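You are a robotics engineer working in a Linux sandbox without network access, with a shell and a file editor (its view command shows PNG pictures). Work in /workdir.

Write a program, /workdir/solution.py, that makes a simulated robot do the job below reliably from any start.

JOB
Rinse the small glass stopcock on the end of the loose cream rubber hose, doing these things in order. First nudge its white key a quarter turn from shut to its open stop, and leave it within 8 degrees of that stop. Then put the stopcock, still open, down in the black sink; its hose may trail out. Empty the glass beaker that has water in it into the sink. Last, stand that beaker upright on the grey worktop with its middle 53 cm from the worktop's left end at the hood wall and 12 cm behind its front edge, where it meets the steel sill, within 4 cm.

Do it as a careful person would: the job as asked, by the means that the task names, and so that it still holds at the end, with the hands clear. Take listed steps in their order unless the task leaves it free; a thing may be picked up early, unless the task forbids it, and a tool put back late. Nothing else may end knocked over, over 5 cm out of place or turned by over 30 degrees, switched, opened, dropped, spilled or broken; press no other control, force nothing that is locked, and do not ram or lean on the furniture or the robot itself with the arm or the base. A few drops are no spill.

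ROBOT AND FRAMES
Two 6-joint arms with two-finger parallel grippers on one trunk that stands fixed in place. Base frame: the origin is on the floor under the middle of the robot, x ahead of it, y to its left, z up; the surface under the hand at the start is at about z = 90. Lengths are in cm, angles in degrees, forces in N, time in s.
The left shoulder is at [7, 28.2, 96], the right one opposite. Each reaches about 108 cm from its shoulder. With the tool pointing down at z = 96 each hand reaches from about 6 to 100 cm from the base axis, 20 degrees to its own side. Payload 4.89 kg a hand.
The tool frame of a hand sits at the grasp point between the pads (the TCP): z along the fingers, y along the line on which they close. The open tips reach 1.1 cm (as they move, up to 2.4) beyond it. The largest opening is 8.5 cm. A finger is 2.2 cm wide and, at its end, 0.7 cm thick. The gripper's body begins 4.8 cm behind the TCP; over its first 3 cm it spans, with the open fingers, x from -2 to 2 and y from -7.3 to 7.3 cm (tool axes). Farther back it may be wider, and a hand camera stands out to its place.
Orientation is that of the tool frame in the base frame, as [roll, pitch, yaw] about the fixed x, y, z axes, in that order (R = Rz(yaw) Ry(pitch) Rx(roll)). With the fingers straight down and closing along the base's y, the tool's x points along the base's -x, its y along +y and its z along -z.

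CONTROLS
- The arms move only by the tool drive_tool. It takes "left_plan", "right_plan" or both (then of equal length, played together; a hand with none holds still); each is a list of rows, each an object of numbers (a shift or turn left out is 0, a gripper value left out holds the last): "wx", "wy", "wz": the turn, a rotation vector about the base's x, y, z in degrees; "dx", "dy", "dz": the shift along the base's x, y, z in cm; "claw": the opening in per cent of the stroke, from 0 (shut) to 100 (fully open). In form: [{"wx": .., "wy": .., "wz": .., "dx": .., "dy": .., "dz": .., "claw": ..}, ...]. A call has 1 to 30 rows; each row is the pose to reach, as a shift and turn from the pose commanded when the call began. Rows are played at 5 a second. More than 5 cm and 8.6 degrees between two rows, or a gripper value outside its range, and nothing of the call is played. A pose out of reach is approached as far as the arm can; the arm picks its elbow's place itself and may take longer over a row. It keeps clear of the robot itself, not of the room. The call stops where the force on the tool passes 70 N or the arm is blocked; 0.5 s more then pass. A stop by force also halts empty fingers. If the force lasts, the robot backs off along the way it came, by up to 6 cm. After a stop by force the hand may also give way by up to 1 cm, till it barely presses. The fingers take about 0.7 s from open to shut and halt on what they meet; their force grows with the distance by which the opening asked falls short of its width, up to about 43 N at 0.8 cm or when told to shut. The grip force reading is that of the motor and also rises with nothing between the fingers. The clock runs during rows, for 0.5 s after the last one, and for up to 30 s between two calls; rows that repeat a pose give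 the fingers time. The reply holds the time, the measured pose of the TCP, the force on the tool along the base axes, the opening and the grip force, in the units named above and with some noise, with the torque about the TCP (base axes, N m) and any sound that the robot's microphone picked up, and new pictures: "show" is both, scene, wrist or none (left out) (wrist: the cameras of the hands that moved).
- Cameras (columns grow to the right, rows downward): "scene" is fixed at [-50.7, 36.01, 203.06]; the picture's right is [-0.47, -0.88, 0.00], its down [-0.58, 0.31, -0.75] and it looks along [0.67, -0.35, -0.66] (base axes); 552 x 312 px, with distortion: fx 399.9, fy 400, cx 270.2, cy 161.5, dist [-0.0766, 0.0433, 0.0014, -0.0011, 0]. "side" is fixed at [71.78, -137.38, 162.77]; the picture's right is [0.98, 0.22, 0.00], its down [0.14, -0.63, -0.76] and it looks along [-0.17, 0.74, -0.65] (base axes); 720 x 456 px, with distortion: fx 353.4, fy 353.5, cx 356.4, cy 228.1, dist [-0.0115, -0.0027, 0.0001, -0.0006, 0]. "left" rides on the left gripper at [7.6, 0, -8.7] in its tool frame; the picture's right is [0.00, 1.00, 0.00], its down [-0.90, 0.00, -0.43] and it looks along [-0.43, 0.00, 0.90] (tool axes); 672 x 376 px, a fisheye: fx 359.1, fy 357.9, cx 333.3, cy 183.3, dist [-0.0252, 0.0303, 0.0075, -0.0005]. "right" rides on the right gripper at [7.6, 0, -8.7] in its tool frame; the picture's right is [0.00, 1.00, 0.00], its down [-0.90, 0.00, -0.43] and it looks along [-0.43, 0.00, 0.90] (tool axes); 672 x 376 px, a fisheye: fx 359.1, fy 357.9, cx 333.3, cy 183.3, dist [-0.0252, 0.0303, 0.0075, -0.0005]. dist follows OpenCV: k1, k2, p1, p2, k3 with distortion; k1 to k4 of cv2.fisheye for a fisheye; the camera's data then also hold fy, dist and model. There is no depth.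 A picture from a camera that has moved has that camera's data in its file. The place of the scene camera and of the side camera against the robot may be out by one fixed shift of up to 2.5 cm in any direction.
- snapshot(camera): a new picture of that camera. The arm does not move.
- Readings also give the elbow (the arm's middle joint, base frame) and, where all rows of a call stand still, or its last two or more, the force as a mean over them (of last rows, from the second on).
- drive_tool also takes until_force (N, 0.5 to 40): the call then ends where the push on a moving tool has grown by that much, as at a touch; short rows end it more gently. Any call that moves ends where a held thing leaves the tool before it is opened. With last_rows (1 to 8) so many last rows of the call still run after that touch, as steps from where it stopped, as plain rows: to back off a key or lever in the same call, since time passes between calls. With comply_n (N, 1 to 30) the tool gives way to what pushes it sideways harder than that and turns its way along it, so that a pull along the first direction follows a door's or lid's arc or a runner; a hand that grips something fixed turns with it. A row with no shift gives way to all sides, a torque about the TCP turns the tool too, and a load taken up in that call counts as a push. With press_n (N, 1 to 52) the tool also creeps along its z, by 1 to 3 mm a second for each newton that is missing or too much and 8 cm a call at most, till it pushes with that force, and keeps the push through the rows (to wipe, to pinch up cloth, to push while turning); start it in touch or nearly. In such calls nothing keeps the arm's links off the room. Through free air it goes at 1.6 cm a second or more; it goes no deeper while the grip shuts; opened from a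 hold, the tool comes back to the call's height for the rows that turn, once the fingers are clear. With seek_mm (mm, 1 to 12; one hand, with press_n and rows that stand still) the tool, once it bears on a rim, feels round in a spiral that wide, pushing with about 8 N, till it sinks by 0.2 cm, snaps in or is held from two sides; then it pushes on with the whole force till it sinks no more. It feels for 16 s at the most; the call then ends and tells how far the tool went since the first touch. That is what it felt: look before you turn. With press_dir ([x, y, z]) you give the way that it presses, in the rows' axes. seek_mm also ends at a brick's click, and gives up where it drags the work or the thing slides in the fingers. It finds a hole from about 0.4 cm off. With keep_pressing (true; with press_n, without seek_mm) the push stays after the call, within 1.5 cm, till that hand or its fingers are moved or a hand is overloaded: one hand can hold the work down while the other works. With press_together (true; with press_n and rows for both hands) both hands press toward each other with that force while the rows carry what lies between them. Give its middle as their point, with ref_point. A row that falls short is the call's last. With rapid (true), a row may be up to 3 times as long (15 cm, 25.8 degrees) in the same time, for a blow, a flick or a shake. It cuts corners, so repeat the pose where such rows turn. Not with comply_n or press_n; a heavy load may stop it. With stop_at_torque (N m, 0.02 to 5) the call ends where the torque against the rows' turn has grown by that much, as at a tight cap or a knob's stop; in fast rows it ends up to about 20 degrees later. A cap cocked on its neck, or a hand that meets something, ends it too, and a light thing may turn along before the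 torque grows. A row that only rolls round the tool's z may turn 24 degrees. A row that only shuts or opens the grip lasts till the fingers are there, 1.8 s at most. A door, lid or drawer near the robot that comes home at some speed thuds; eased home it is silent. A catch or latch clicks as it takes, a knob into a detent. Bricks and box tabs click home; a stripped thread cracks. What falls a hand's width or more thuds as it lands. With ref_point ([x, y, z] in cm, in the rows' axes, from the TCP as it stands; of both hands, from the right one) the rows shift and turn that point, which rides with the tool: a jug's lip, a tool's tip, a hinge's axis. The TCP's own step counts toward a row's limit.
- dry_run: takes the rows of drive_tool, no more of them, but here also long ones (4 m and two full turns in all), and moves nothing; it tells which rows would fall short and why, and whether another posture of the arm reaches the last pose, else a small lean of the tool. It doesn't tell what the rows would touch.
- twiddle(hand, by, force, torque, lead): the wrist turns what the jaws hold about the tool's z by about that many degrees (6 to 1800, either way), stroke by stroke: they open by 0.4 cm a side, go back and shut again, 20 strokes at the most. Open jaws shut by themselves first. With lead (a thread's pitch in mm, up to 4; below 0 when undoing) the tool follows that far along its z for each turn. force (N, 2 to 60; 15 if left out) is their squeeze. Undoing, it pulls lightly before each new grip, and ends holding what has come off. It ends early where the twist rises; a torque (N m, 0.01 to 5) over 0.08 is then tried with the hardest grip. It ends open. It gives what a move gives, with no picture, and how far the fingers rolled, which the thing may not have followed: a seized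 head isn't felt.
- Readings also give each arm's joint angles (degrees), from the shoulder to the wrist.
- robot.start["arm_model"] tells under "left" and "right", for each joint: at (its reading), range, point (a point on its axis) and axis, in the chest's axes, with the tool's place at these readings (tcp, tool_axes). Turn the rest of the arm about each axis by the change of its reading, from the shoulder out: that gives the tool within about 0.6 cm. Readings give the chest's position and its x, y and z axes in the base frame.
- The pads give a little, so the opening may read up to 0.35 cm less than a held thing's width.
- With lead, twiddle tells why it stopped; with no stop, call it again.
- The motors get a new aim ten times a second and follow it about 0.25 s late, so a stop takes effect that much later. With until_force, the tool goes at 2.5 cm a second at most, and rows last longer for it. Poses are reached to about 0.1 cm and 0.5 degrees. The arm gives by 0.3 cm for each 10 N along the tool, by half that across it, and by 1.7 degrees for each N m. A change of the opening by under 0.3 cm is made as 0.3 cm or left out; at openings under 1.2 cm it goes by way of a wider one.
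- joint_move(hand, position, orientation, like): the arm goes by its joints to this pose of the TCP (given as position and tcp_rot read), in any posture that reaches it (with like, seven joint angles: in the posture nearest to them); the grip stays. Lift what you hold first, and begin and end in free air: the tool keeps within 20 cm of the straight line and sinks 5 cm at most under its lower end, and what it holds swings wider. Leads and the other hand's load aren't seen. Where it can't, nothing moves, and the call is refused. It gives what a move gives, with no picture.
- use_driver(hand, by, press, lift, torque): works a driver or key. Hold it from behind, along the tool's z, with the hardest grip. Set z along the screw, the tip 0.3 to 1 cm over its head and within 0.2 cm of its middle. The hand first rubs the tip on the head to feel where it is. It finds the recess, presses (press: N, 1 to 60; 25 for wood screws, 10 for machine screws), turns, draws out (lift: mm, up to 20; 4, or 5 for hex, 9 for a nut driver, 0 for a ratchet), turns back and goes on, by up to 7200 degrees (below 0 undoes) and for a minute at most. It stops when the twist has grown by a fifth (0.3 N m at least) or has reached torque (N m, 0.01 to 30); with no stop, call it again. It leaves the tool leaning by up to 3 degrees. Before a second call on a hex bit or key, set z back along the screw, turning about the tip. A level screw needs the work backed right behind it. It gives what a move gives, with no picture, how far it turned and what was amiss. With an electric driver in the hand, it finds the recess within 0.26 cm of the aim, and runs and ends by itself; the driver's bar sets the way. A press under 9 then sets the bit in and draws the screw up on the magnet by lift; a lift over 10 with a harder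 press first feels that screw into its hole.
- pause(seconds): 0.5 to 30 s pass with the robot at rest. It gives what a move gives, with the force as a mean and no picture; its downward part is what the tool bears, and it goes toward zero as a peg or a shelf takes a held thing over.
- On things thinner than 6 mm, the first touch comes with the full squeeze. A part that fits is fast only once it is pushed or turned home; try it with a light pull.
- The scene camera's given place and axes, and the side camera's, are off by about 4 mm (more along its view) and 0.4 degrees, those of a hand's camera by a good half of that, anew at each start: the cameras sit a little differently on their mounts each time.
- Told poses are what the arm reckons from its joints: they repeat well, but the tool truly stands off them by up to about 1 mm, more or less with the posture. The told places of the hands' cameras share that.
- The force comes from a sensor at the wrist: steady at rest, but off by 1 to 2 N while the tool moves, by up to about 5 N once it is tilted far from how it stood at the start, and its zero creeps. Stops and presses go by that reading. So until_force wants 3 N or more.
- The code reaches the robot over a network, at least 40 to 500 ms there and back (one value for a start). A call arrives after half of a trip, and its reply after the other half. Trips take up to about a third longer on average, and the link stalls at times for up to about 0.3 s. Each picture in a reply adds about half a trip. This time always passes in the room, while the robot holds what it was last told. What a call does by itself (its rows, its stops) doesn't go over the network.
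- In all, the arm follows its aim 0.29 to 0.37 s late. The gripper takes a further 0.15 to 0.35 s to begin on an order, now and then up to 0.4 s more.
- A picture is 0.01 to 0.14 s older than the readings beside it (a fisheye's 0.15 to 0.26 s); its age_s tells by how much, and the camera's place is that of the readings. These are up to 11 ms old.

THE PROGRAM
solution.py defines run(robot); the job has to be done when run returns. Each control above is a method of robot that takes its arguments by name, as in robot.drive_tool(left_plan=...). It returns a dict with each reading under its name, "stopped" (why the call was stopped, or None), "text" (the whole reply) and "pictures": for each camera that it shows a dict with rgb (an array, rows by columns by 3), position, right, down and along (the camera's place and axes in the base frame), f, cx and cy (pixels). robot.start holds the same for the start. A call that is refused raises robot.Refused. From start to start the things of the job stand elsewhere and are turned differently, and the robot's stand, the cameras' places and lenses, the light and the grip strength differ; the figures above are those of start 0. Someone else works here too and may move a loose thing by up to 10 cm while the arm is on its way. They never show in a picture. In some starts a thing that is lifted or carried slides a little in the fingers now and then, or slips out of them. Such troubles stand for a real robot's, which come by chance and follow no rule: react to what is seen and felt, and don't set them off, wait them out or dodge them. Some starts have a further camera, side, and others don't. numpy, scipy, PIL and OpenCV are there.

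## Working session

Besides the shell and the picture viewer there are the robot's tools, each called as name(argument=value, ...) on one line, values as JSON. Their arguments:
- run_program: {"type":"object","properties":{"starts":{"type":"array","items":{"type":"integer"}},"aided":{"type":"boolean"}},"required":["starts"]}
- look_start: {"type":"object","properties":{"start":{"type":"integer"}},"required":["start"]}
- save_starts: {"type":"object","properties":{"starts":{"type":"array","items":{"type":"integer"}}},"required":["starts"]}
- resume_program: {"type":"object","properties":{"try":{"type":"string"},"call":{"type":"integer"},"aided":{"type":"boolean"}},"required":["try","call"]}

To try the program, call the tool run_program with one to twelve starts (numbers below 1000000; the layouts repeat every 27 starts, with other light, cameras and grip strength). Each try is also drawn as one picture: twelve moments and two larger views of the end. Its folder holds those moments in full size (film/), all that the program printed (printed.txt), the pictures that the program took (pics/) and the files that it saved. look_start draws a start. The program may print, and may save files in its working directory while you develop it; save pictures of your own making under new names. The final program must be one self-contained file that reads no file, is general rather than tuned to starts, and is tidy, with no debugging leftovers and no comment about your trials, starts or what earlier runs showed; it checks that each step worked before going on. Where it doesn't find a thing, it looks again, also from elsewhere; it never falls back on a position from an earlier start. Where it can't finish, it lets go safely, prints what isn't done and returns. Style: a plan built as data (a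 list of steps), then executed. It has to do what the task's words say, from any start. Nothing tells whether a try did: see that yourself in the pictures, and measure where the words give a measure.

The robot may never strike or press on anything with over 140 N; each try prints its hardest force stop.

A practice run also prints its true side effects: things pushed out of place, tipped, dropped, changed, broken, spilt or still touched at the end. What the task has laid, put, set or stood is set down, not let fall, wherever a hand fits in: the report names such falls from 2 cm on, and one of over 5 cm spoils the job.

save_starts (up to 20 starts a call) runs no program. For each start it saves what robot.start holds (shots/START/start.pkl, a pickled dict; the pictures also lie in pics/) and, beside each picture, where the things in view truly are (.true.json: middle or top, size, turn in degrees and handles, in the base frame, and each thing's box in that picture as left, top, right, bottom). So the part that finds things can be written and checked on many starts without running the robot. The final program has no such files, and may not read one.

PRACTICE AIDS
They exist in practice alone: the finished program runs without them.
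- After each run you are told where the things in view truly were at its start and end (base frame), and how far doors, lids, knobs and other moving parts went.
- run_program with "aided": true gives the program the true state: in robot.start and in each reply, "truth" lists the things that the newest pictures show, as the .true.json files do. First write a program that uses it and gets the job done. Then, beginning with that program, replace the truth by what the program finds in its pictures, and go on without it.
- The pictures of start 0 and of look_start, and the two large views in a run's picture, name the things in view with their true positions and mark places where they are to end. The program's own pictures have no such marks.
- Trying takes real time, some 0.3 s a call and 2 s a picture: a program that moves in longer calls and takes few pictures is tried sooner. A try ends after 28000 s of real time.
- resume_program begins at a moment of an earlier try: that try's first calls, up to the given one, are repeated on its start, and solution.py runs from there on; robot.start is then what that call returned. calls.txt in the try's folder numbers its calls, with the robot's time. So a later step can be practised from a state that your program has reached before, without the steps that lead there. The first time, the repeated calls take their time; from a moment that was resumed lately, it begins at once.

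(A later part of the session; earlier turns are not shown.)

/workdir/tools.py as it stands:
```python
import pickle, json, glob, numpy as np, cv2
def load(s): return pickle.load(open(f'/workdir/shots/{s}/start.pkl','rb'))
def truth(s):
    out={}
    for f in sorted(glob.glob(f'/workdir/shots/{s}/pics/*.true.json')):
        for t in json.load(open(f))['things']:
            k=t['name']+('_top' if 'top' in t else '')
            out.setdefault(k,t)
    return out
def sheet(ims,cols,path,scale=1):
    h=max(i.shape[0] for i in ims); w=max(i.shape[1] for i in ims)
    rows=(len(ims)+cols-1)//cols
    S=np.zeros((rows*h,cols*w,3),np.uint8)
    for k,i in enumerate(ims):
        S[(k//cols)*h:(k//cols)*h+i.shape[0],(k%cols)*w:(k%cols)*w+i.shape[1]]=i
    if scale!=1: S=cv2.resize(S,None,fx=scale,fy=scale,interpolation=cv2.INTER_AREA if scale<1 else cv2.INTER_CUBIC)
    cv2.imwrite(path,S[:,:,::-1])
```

View /workdir/v/a.png

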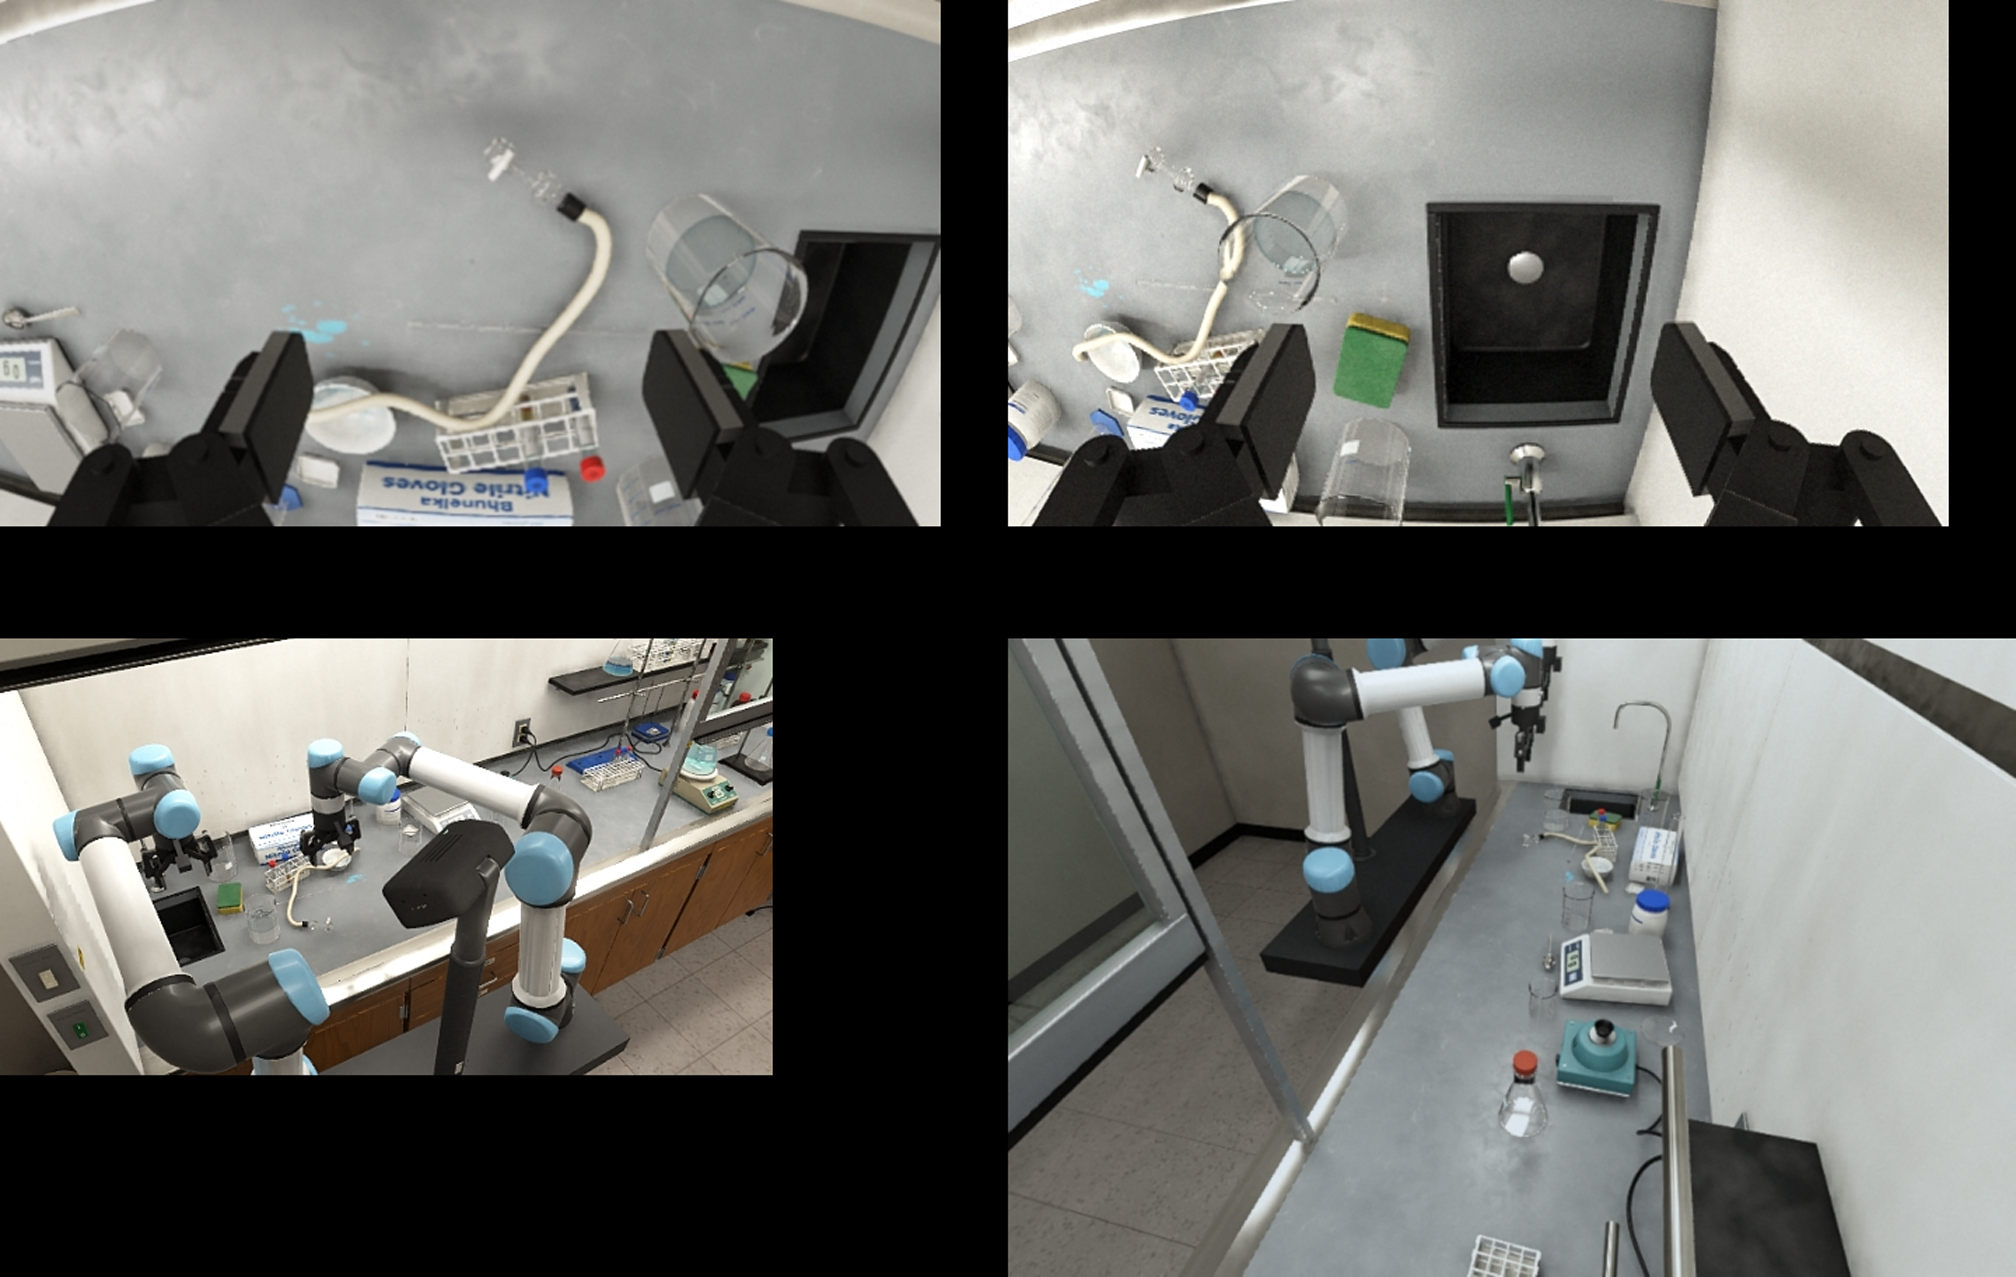

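View /workdir/v/b.png

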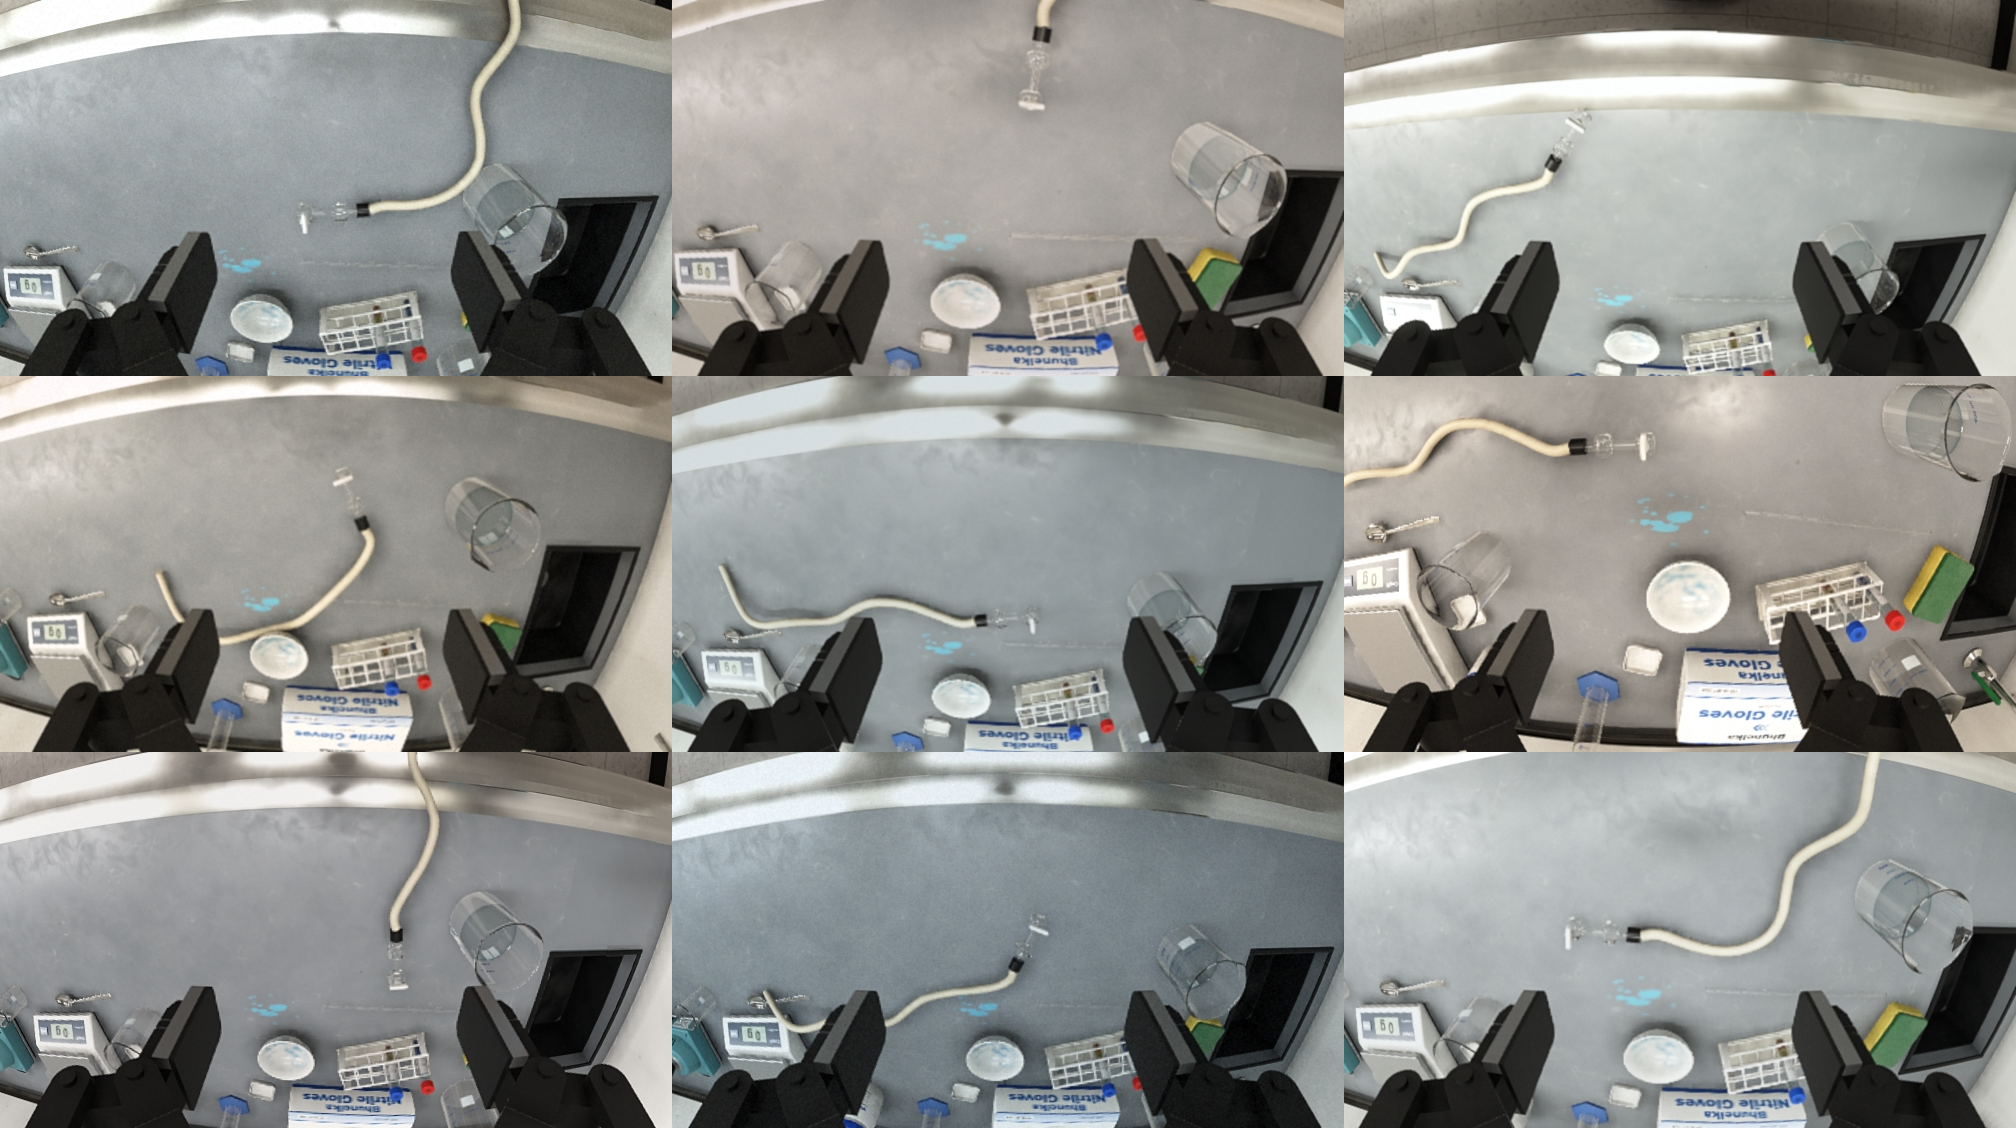

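```bash
cd /workdir; python3 -c "
from tools import *
sheet([load(i)['pictures']['right']['rgb'] for i in range(10,19)],3,'v/a.png',1)
sheet([load(i)['pictures']['right']['rgb'] for i in range(19,27)],3,'v/b.png',1)
for s in range(27):
    t=truth(s)
    print(s,t.get('spare hose'))
"

```

```text
0 {'name': 'spare hose', 'centre': [66.1, -4.7, 92.8], 'corners': [[74.6, -22.2, 90.6], [56.9, 8.0, 90.8], [52.6, 5.8, 91.1], [74.6, -22.2, 90.6]], 'top_z': 95.5, 'box': [44, 136, 168, 271]}
1 {'name': 'spare hose', 'centre': [44.6, 7.0, 89.7], 'corners': [[58.5, 4.0, 90.7], [27.7, 8.5, 81.5], [27.7, 8.5, 81.5], [59.5, -4.0, 91.1]], 'top_z': 91.2, 'box': [99, -73, 205, 191]}
2 {'name': 'spare hose', 'centre': [18.5, 2.6, 88.9], 'corners': [[39.3, -4.4, 91.1], [0.9, 6.9, 80.3], [0.9, 6.9, 80.3], [39.3, -4.4, 91.1]], 'top_z': 91.1, 'box': [59, -210, 188, 57]}
3 None
4 {'name': 'spare hose', 'centre': [58.1, -15.4, 91.7], 'corners': [[63.0, -27.0, 91.3], [51.5, -1.3, 91.3], [46.7, -1.0, 91.1], [53.0, -30.4, 91.0]], 'top_z': 93.7, 'box': [-28, 109, 96, 234]}
5 {'name': 'spare hose', 'centre': [57.0, -32.4, 91.6], 'corners': [[58.2, -10.4, 91.1], [58.2, -10.4, 91.1], [50.2, -50.5, 90.6], [56.5, -48.1, 91.9]], 'top_z': 93.9, 'box': [-51, 193, 88, 257]}
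6 None
7 {'name': 'spare hose', 'centre': [28.2, 9.3, 89.2], 'corners': [[50.0, 7.1, 91.1], [10.5, 8.4, 80.3], [10.5, 8.4, 80.3], [50.0, 7.1, 91.1]], 'top_z': 91.1, 'box': [34, -162, 173, 170]}
8 {'name': 'spare hose', 'centre': [67.9, -35.8, 92.0], 'corners': [[67.7, -55.6, 91.3], [62.6, -15.5, 91.0], [61.2, -15.4, 91.1], [67.0, -56.5, 90.6]], 'top_z': 95.4, 'box': [-55, 183, 71, 250]}
9 {'name': 'spare hose', 'centre': [45.3, 0.8, 92.1], 'corners': [[57.1, -5.3, 90.6], [27.5, 9.7, 90.0], [27.5, 9.7, 90.0], [55.0, -14.4, 91.1]], 'top_z': 95.7, 'box': [95, -32, 234, 202]}
10 {'name': 'spare hose', 'centre': [34.0, -10.0, 88.4], 'corners': [[53.1, -0.7, 91.1], [53.1, -0.7, 91.1], [22.1, -17.7, 85.1], [22.4, -18.3, 81.1]], 'top_z': 91.1, 'box': [-21, 5, 119, 247]}
11 {'name': 'spare hose', 'centre': [33.1, 0.1, 86.9], 'corners': [[47.1, -15.1, 91.1], [23.3, 8.8, 82.8], [22.7, 7.9, 78.9], [47.1, -15.1, 91.1]], 'top_z': 91.1, 'box': [1, -115, 196, 114]}
12 {'name': 'spare hose', 'centre': [28.1, 14.4, 86.2], 'corners': [[40.2, 13.2, 90.7], [19.2, 17.3, 84.9], [16.6, 15.1, 79.2], [43.1, 5.6, 91.1]], 'top_z': 91.1, 'box': [137, -47, 230, 160]}
13 {'name': 'spare hose', 'centre': [68.1, -24.9, 92.0], 'corners': [[67.0, -45.5, 90.6], [63.7, -5.9, 90.9], [61.2, -5.3, 91.1], [67.0, -45.5, 90.6]], 'top_z': 95.6, 'box': [-60, 223, 75, 303]}
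14 {'name': 'spare hose', 'centre': [30.9, -16.6, 87.6], 'corners': [[49.0, -20.1, 91.1], [44.7, -15.0, 90.8], [18.6, -19.4, 83.9], [18.7, -19.8, 81.2]], 'top_z': 91.1, 'box': [-43, -124, 75, 101]}
15 None
16 {'name': 'spare hose', 'centre': [61.9, -5.7, 91.6], 'corners': [[57.7, 10.4, 90.9], [54.1, 11.1, 91.1], [53.1, -17.9, 90.8], [63.5, -18.0, 91.6]], 'top_z': 93.1, 'box': [-7, 195, 122, 286]}
17 {'name': 'spare hose', 'centre': [13.1, 8.6, 88.9], 'corners': [[34.4, 3.0, 91.1], [-4.7, 11.5, 80.3], [-4.7, 11.5, 80.3], [34.4, 3.0, 91.1]], 'top_z': 91.1, 'box': [83, -206, 207, 93]}
18 {'name': 'spare hose', 'centre': [63.0, -17.7, 91.4], 'corners': [[59.9, 1.4, 90.9], [57.5, 2.2, 91.1], [55.1, -33.8, 90.6], [64.1, -31.5, 92.0]], 'top_z': 93.4, 'box': [2, 213, 157, 288]}
19 {'name': 'spare hose', 'centre': [46.6, -0.2, 94.1], 'corners': [[58.7, -1.4, 91.1], [58.9, 4.5, 95.2], [29.5, 1.6, 90.5], [34.9, -4.5, 90.5]], 'top_z': 99.5, 'box': [63, 32, 129, 251]}
20 {'name': 'spare hose', 'centre': [29.4, -2.6, 87.1], 'corners': [[42.2, -2.5, 90.7], [17.5, -2.7, 84.2], [17.0, -3.3, 81.6], [46.0, -9.6, 91.1]], 'top_z': 91.1, 'box': [61, -121, 163, 96]}
21 {'name': 'spare hose', 'centre': [24.3, 2.0, 88.9], 'corners': [[42.4, -10.5, 91.1], [8.5, 11.0, 80.3], [8.5, 11.0, 80.3], [42.4, -10.5, 91.1]], 'top_z': 91.1, 'box': [47, -204, 230, 65]}
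22 {'name': 'spare hose', 'centre': [18.1, -21.3, 88.0], 'corners': [[39.9, -22.9, 91.1], [39.9, -22.9, 91.1], [2.5, -22.3, 85.8], [0.3, -25.8, 80.3]], 'top_z': 91.1, 'box': [-69, -189, 76, 57]}
23 {'name': 'spare hose', 'centre': [20.6, -13.5, 89.0], 'corners': [[39.9, -3.4, 91.1], [39.9, -3.4, 91.1], [8.2, -22.6, 86.7], [8.1, -25.1, 80.3]], 'top_z': 91.1, 'box': [-85, -120, 74, 132]}
24 {'name': 'spare hose', 'centre': [58.5, -37.3, 91.2], 'corners': [[67.8, -54.8, 90.6], [54.7, -15.4, 91.1], [54.7, -15.4, 91.1], [61.4, -52.8, 92.0]], 'top_z': 92.2, 'box': [-37, 188, 88, 260]}
25 {'name': 'spare hose', 'centre': [56.6, -8.7, 91.4], 'corners': [[62.1, -20.7, 91.8], [47.9, 4.5, 90.7], [44.0, 4.2, 91.0], [53.8, -24.9, 90.7]], 'top_z': 93.3, 'box': [-51, 103, 55, 208]}
26 {'name': 'spare hose', 'centre': [59.2, -16.3, 92.1], 'corners': [[62.9, -25.6, 95.5], [53.3, -5.9, 90.6], [47.1, -7.0, 91.0], [55.8, -31.9, 90.6]], 'top_z': 95.5, 'box': [-10, 106, 90, 227]}
```

View /workdir/v/a.png

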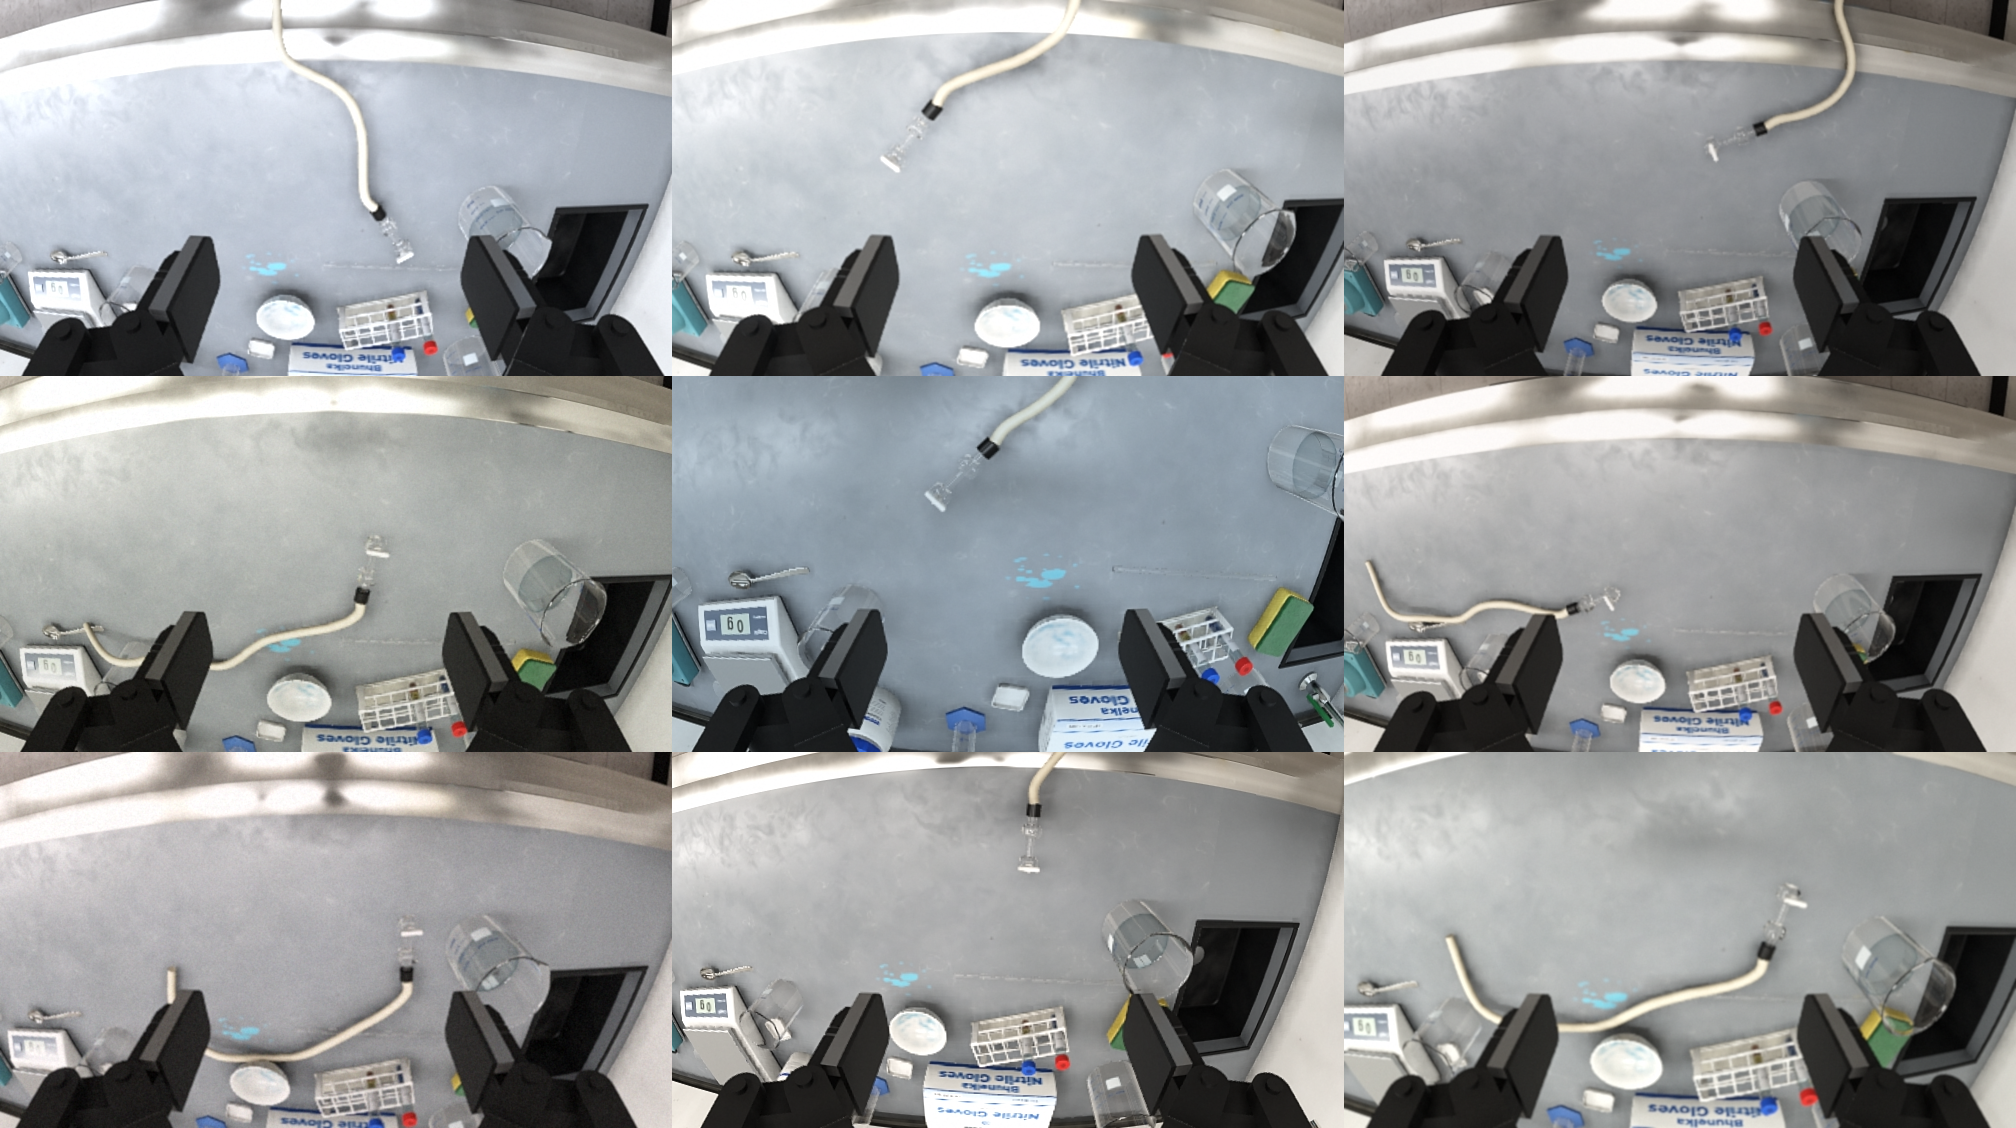

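View /workdir/v/b.png

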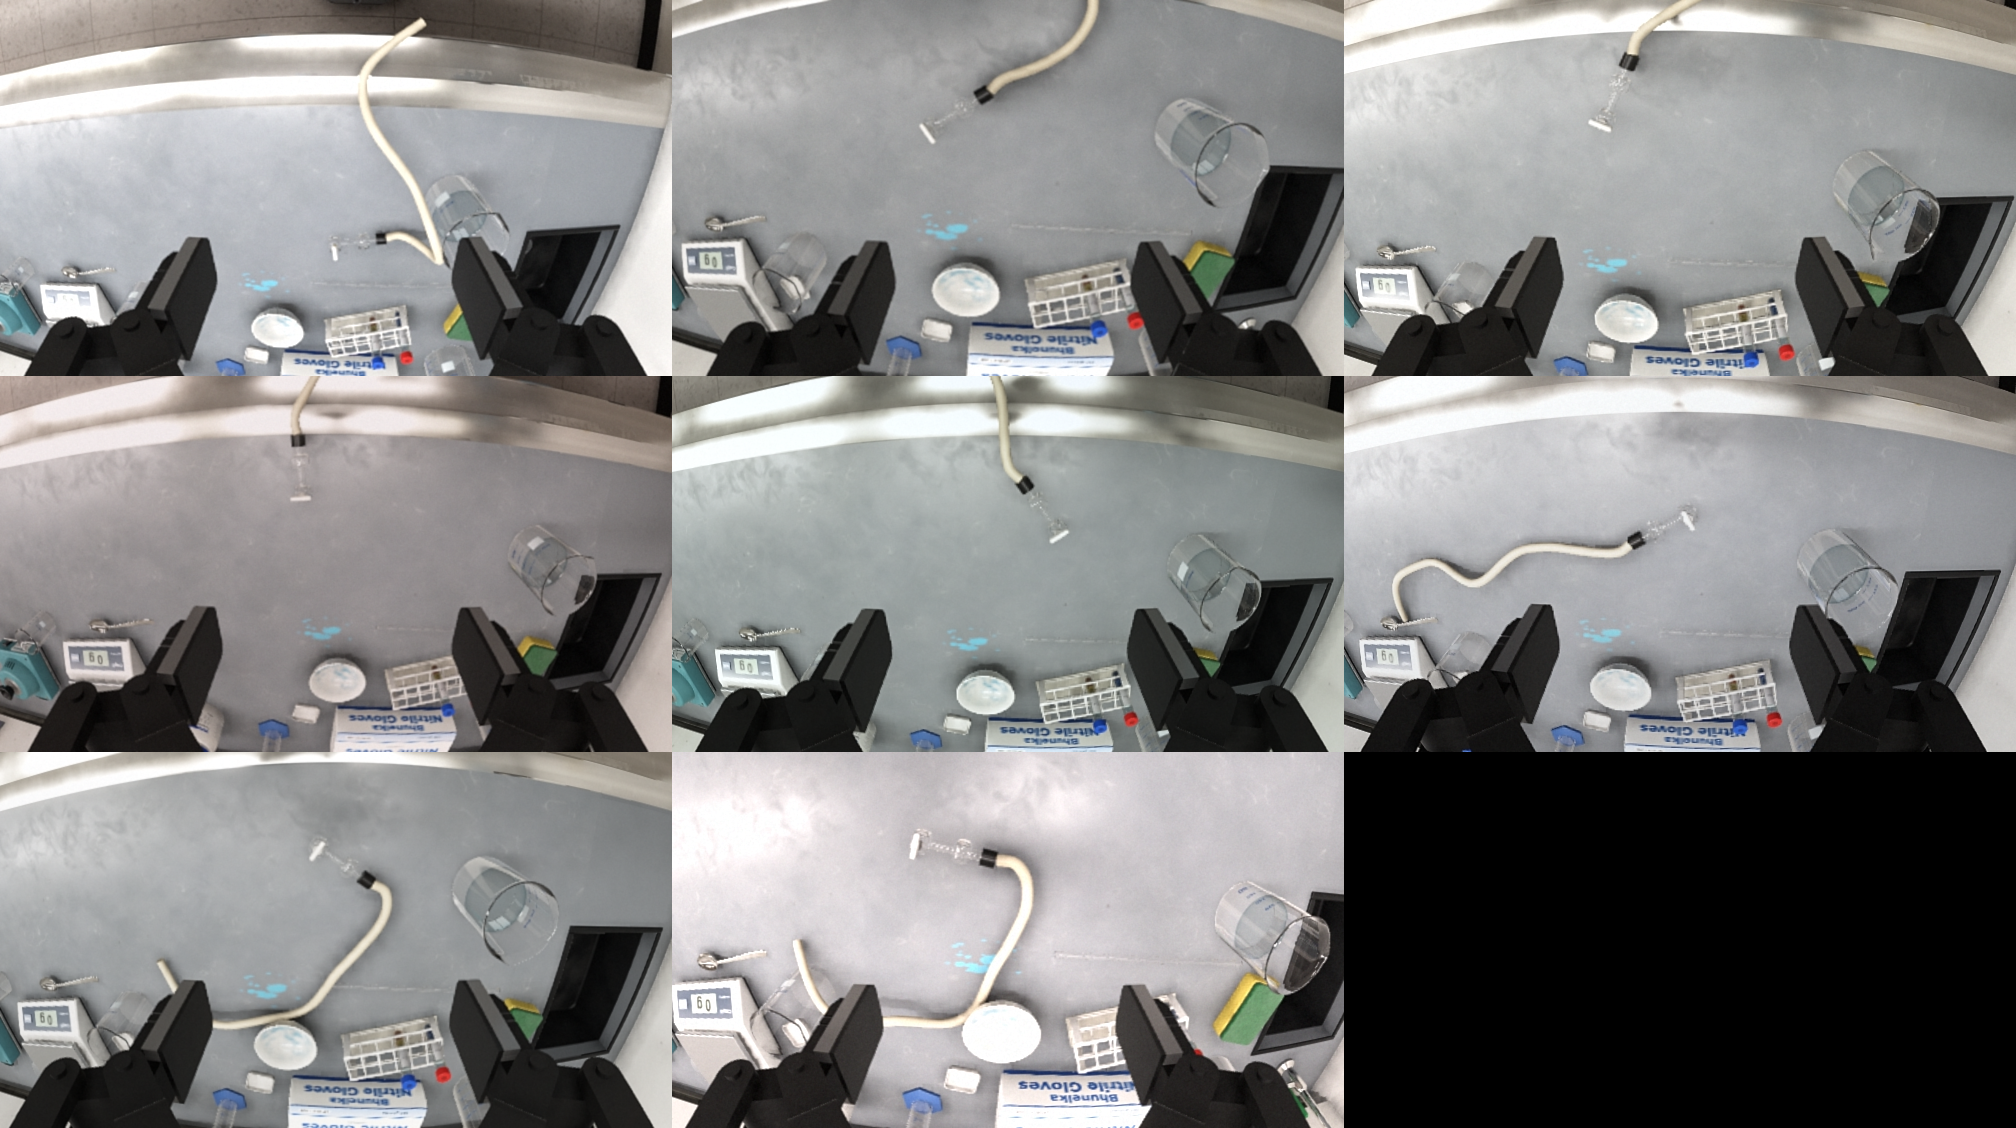

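```bash
cd /workdir; cat > base.py <<'EOF'
import math, pickle
import numpy as np, cv2
from scipy.spatial.transform import Rotation as Rot

def A(*v): return np.array(v, float)
def unit(v): return np.asarray(v, float)/np.linalg.norm(v)
def rot(axis, deg): return Rot.from_rotvec(unit(axis)*math.radians(deg)).as_matrix()
def rpy(r): return Rot.from_euler('xyz', r, degrees=True).as_matrix()
def torpy(R): return Rot.from_matrix(R).as_euler('xyz', degrees=True)
def rvec(R): return Rot.from_matrix(R).as_rotvec(degrees=True)
X, Y, Z = np.eye(3)
DOWN = np.diag([-1., 1., -1.])
def down(yaw=0., lean=0.):
    return rot(Z, yaw) @ rot(Y, -lean) @ DOWN

class Bot:
    def __init__(s, robot):
        s.r = robot; s.last = dict(robot.start); s.n = 0; s.log=[]
    def take(s, rep):
        s.last.update({k: v for k, v in rep.items() if k not in('pictures',)})
        if rep.get('stopped'): print('STOPPED', rep['stopped'])
        return rep
    def pose(s, h): return A(*s.last[h+'_position']), rpy(s.last[h+'_tcp_rot'])
    def rows(s, h, way, step=4., turn=7., claw=None):
        p0, R0 = s.pose(h); p, R = p0, R0; out = []
        for q, Q in way:
            q = p if q is None else np.asarray(q, float); Q = R if Q is None else Q
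            w = rvec(Q @ R.T)
            n = max(1, math.ceil(np.linalg.norm(q-p)/step), math.ceil(np.linalg.norm(w)/turn))
            for i in range(1, n+1):
                out.append((p+(q-p)*i/n, Rot.from_rotvec(w*i/n, degrees=True).as_matrix() @ R))
            p, R = q, Q
        return out
    def plan(s, h, poses, claw=None):
        p0, R0 = s.pose(h); out=[]
        for p, R in poses:
            d = p-p0; w = rvec(R @ R0.T)
            row = dict(dx=d[0], dy=d[1], dz=d[2], wx=w[0], wy=w[1], wz=w[2])
            if claw is not None: row['claw'] = claw
            out.append({k: round(float(v), 3) for k, v in row.items()})
        return out
    def go(s, h, p=None, R=None, way=None, step=4., turn=7., claw=None, **kw):
        poses = s.rows(h, way or [(p, R)], step, turn)
        while poses:
            part, poses = poses[:20], poses[20:]
            rep = s.take(s.r.drive_tool(**{h+'_plan': s.plan(h, part, claw)}, **kw))
            if rep.get('stopped'): break
        return rep
    def claw(s, h, v, n=1):
        return s.take(s.r.drive_tool(**{h+'_plan': [dict(claw=v)]*n}))
    def snap(s, cam, tag=''):
        rep = s.r.snapshot(camera=cam)
        s.n += 1
        pickle.dump(dict(pic=rep['pictures'][cam], truth=rep.get('truth'), last={k:v for k,v in s.last.items() if k not in ('pictures',)}), open(f'snap_{s.n:02d}_{tag}.pkl', 'wb'))
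        s.truth = rep.get('truth')
        return rep['pictures'][cam]
def thing(truth, name, key=None):
    if isinstance(truth, dict): truth = truth.get('things', truth)
    for t in truth:
        if t['name'] == name and (key is None or key in t): return t
EOF
cat > e1.py <<'EOF'
def run(robot):
    b = Bot(robot)
    tr = robot.start['truth']; print(type(tr))
    key = A(*thing(tr,'stopcock key')['pivot']); sc = thing(tr,'glass stopcock'); c=A(*sc['centre'])
    bk = A(*thing(tr,'tall beaker')['centre']); sk=A(*thing(tr,'cup sink','top')['top'])
    h='right'
    r=b.go(h, A(c[0]+1,c[1],104), down(0)); print(r['text']); print(r.keys())
    b.snap(h,'top104')
    b.go(h, A(key[0]+3,key[1],97), down(0)); b.snap(h,'top97')
    b.go(h, A(key[0]+1,key[1]-1,96), down(sc['yaw'],20)); b.snap(h,'along')
    b.go(h, A(key[0],key[1]-2,97), down(sc['yaw'],45)); b.snap(h,'along2')
    b.go(h, A(key[0],key[1],104), down(0,0))
    b.go(h, A(key[0]-2,key[1],96), down(sc['yaw']-90,45)); b.snap(h,'side')
    b.go(h, A(key[0],key[1]-15,115), down(0,0))
    h='left'
    b.go(h, A(bk[0],bk[1],112), down(0)); b.snap(h,'bk_top')
    b.go(h, A(bk[0]+7.6,bk[1],108), down(0)); b.snap(h,'bk_top2')
    b.go(h, A(bk[0]-10,bk[1],110), down(0,45)); b.snap(h,'bk_45')
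    b.go(h, A(bk[0]-10,bk[1]+15,115), down(0,60)); b.snap(h,'tap')
    b.snap('scene'); b.snap('side')
EOF
cat > mk.sh <<'EOF'
#!/bin/bash
cat base.py "$@" > solution.py
EOF
chmod +x mk.sh; ./mk.sh e1.py
```

```text
(no output)
```

run_program(starts=[20], aided=true)

```text
start 20: the program ran to its end; ended at 29 s after 22 calls; force stops 0; side effects: none; picture: runs/003_start20/film.png
truly, at the start (base frame, cm): stopcock key middle [49.9, -15.8, 93.0], turned to 0.0 degrees (shut 0.0, open 90.0); glass stopcock middle [48.1, -12.9, 91.1], turned 121.0 degrees; cup sink top [68.0, 38.0, 75.7], turned -90.0 degrees; tall beaker middle [50.0, 13.0, 95.6], turned -90.0 degrees; cup sink middle [68.0, 38.0, 80.7], turned -90.0 degrees; hood worktop front top [47.5, -50.0, 90.0], turned -90.0 degrees; tube cap middle [70.7, 2.8, 100.3], turned -90.0 degrees; tube cap middle [69.7, 7.1, 100.3], turned -90.0 degrees; assay tube middle [70.7, 2.8, 95.5], turned -90.0 degrees; stirring rod middle [63.3, 5.0, 90.3], turned -94.0 degrees; assay tube middle [69.7, 7.1, 95.5], turned -90.0 degrees; spare hose middle [29.4, -2.6, 87.1]; evaporating basin middle [71.0, -13.0, 91.8], turned -90.0 degrees; small rack middle [72.0, 2.0, 92.6], turned -77.0 degrees; hood light switch middle [25.2, 58.0, 130.1], turned to 11.0 degrees (shut -11.0, open 11.0); hood fan switch middle [25.2, 58.0, 115.1], turned to 11.0 degrees (shut -11.0, open 11.0)
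truly, at the end (base frame, cm): stopcock key middle [49.9, -15.8, 93.0], turned to 0.0 degrees (shut 0.0, open 90.0); glass stopcock middle [48.1, -12.9, 91.1], turned 121.0 degrees; tall beaker middle [50.0, 13.0, 95.6], turned -90.0 degrees; cup sink middle [68.0, 38.0, 80.7], turned -90.0 degrees; hood worktop front top [47.5, -50.0, 90.0], turned -90.0 degrees; medium beaker middle [68.0, -37.0, 94.8], turned -62.0 degrees; hood fan switch middle [25.2, 58.0, 115.1], turned to 11.0 degrees (shut -11.0, open 11.0); teaspoon middle [63.5, -49.5, 90.7], turned -84.0 degrees; evaporating basin middle [71.0, -13.0, 91.8], turned -90.0 degrees; hood light switch middle [25.2, 58.0, 130.1], turned to 11.0 degrees (shut -11.0, open 11.0); weighing boat middle [75.5, -41.5, 90.5], turned -70.0 degrees; bottle cap middle [85.0, -38.5, 100.2], turned -114.0 degrees; tube cap middle [69.7, 7.1, 100.3], turned -90.0 degrees; sponge middle [71.0, 20.5, 91.6]; stirring rod middle [63.3, 5.0, 90.3], turned -94.0 degrees; assay tube middle [69.7, 7.1, 95.5], turned -90.0 degrees
truly, parts that move: stopcock key turns from 0 (shut) to 90 (open) degrees: 0 at the start, 0 to 0 on the way, 0 at the end; hood light switch turns from -11 (shut) to 11 (open) degrees: 11 at the start, 11 to 11 on the way, 11 at the end; hood fan switch turns from -11 (shut) to 11 (open) degrees: 11 at the start, 11 to 11 on the way, 11 at the end
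<class 'list'>
time_s: 1.6
left_position: [48.55, 28.03, 123.4]
left_tcp_rot: [-180.0, 0.0, -180.0]
left_wrist_force: [0.0, 0.4, 0.0]
left_moment: [-0.05, 0.01, -0.01]
left_opening: 8.52
left_finger_force: 0.0
left_joint angles: [0.7, -7.2, 0.0, 83.2, 76.0, 90.0, 0.7]
left_elbow: [0.7, 41.39, 138.19]
right_position: [49.12, -12.87, 104.0]
right_tcp_rot: [-180.0, 0.0, -180.0]
right_wrist_force: [0.2, -0.2, 0.4]
right_moment: [0.03, 0.02, 0.0]
right_opening: 8.52
right_finger_force: 0.0
right_joint angles: [19.1, 3.3, 0.0, 101.8, 105.1, 90.0, 19.1]
right_elbow: [8.09, -40.48, 138.4]
right joints allow a turn about the tool's z of: [150.0, -190.0]
chest position: [0.0, -0.01, 96.0]
chest axes: [[1.0, 0.0, 0.0], [0.0, 1.0, 0.0], [0.0, 0.0, 1.0]]
dict_keys(['stopped', 'text', 'time_s', 'left_position', 'left_tcp_rot', 'left_wrist_force', 'left_moment', 'left_opening', 'left_finger_force', 'left_joint angles', 'left_elbow', 'right_position', 'right_tcp_rot', 'right_wrist_force', 'right_moment', 'right_opening', 'right_finger_force', 'right_joint angles', 'right_elbow', "right joints allow a turn about the tool's z of", 'chest position', 'chest axes', 'truth', 'pictures'])
```

```bash
cd /workdir; ls runs/003_start20 runs/003_start20/pics; cat runs/003_start20/calls.txt | cut -c1-200| head -30; cat >> tools.py <<'EOF'
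def snaps(run,pat='*'):
    return [pickle.load(open(f,'rb')) for f in sorted(glob.glob(f'/workdir/runs/{run}*/snap_{pat}.pkl'))]
EOF
python3 -c "
from tools import *
S=snaps('003')
sheet([s['pic']['rgb'] for s in S[:9]],3,'v/a.png',1)
"
```

```text
runs/003_start20:
calls.txt
film
film.png
pics
printed.txt
snap_01_top104.pkl
snap_02_top97.pkl
snap_03_along.pkl
snap_04_along2.pkl
snap_05_side.pkl
snap_06_bk_top.pkl
snap_07_bk_top2.pkl
snap_08_bk_45.pkl
snap_09_tap.pkl
snap_10_.pkl
snap_11_.pkl
solution.py

runs/003_start20/pics:
000_left.json
000_left.png
000_right.json
000_right.png
000_scene.json
000_scene.png
000_side.json
000_side.png
002_right.json
002_right.png
004_right.json
004_right.png
007_right.json
007_right.png
009_right.json
009_right.png
013_right.json
013_right.png
017_left.json
017_left.png
019_left.json
019_left.png
022_left.json
022_left.png
024_left.json
024_left.png
025_scene.json
025_scene.png
026_side.json
026_side.png
1 1.6 s drive_tool
2 1.8 s snapshot
3 3.3 s drive_tool
4 3.5 s snapshot
5 8.0 s drive_tool
6 8.2 s snapshot
7 9.9 s drive_tool
8 10.1 s snapshot
9 14.7 s drive_tool
10 17.1 s drive_tool
11 17.2 s snapshot
12 19.8 s drive_tool
13 21.6 s drive_tool
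14 21.8 s snapshot
15 23.3 s drive_tool
16 23.5 s snapshot
17 25.8 s drive_tool
18 26.0 s snapshot
19 27.9 s drive_tool
20 28.1 s snapshot
21 28.3 s snapshot
22 28.6 s snapshot
```

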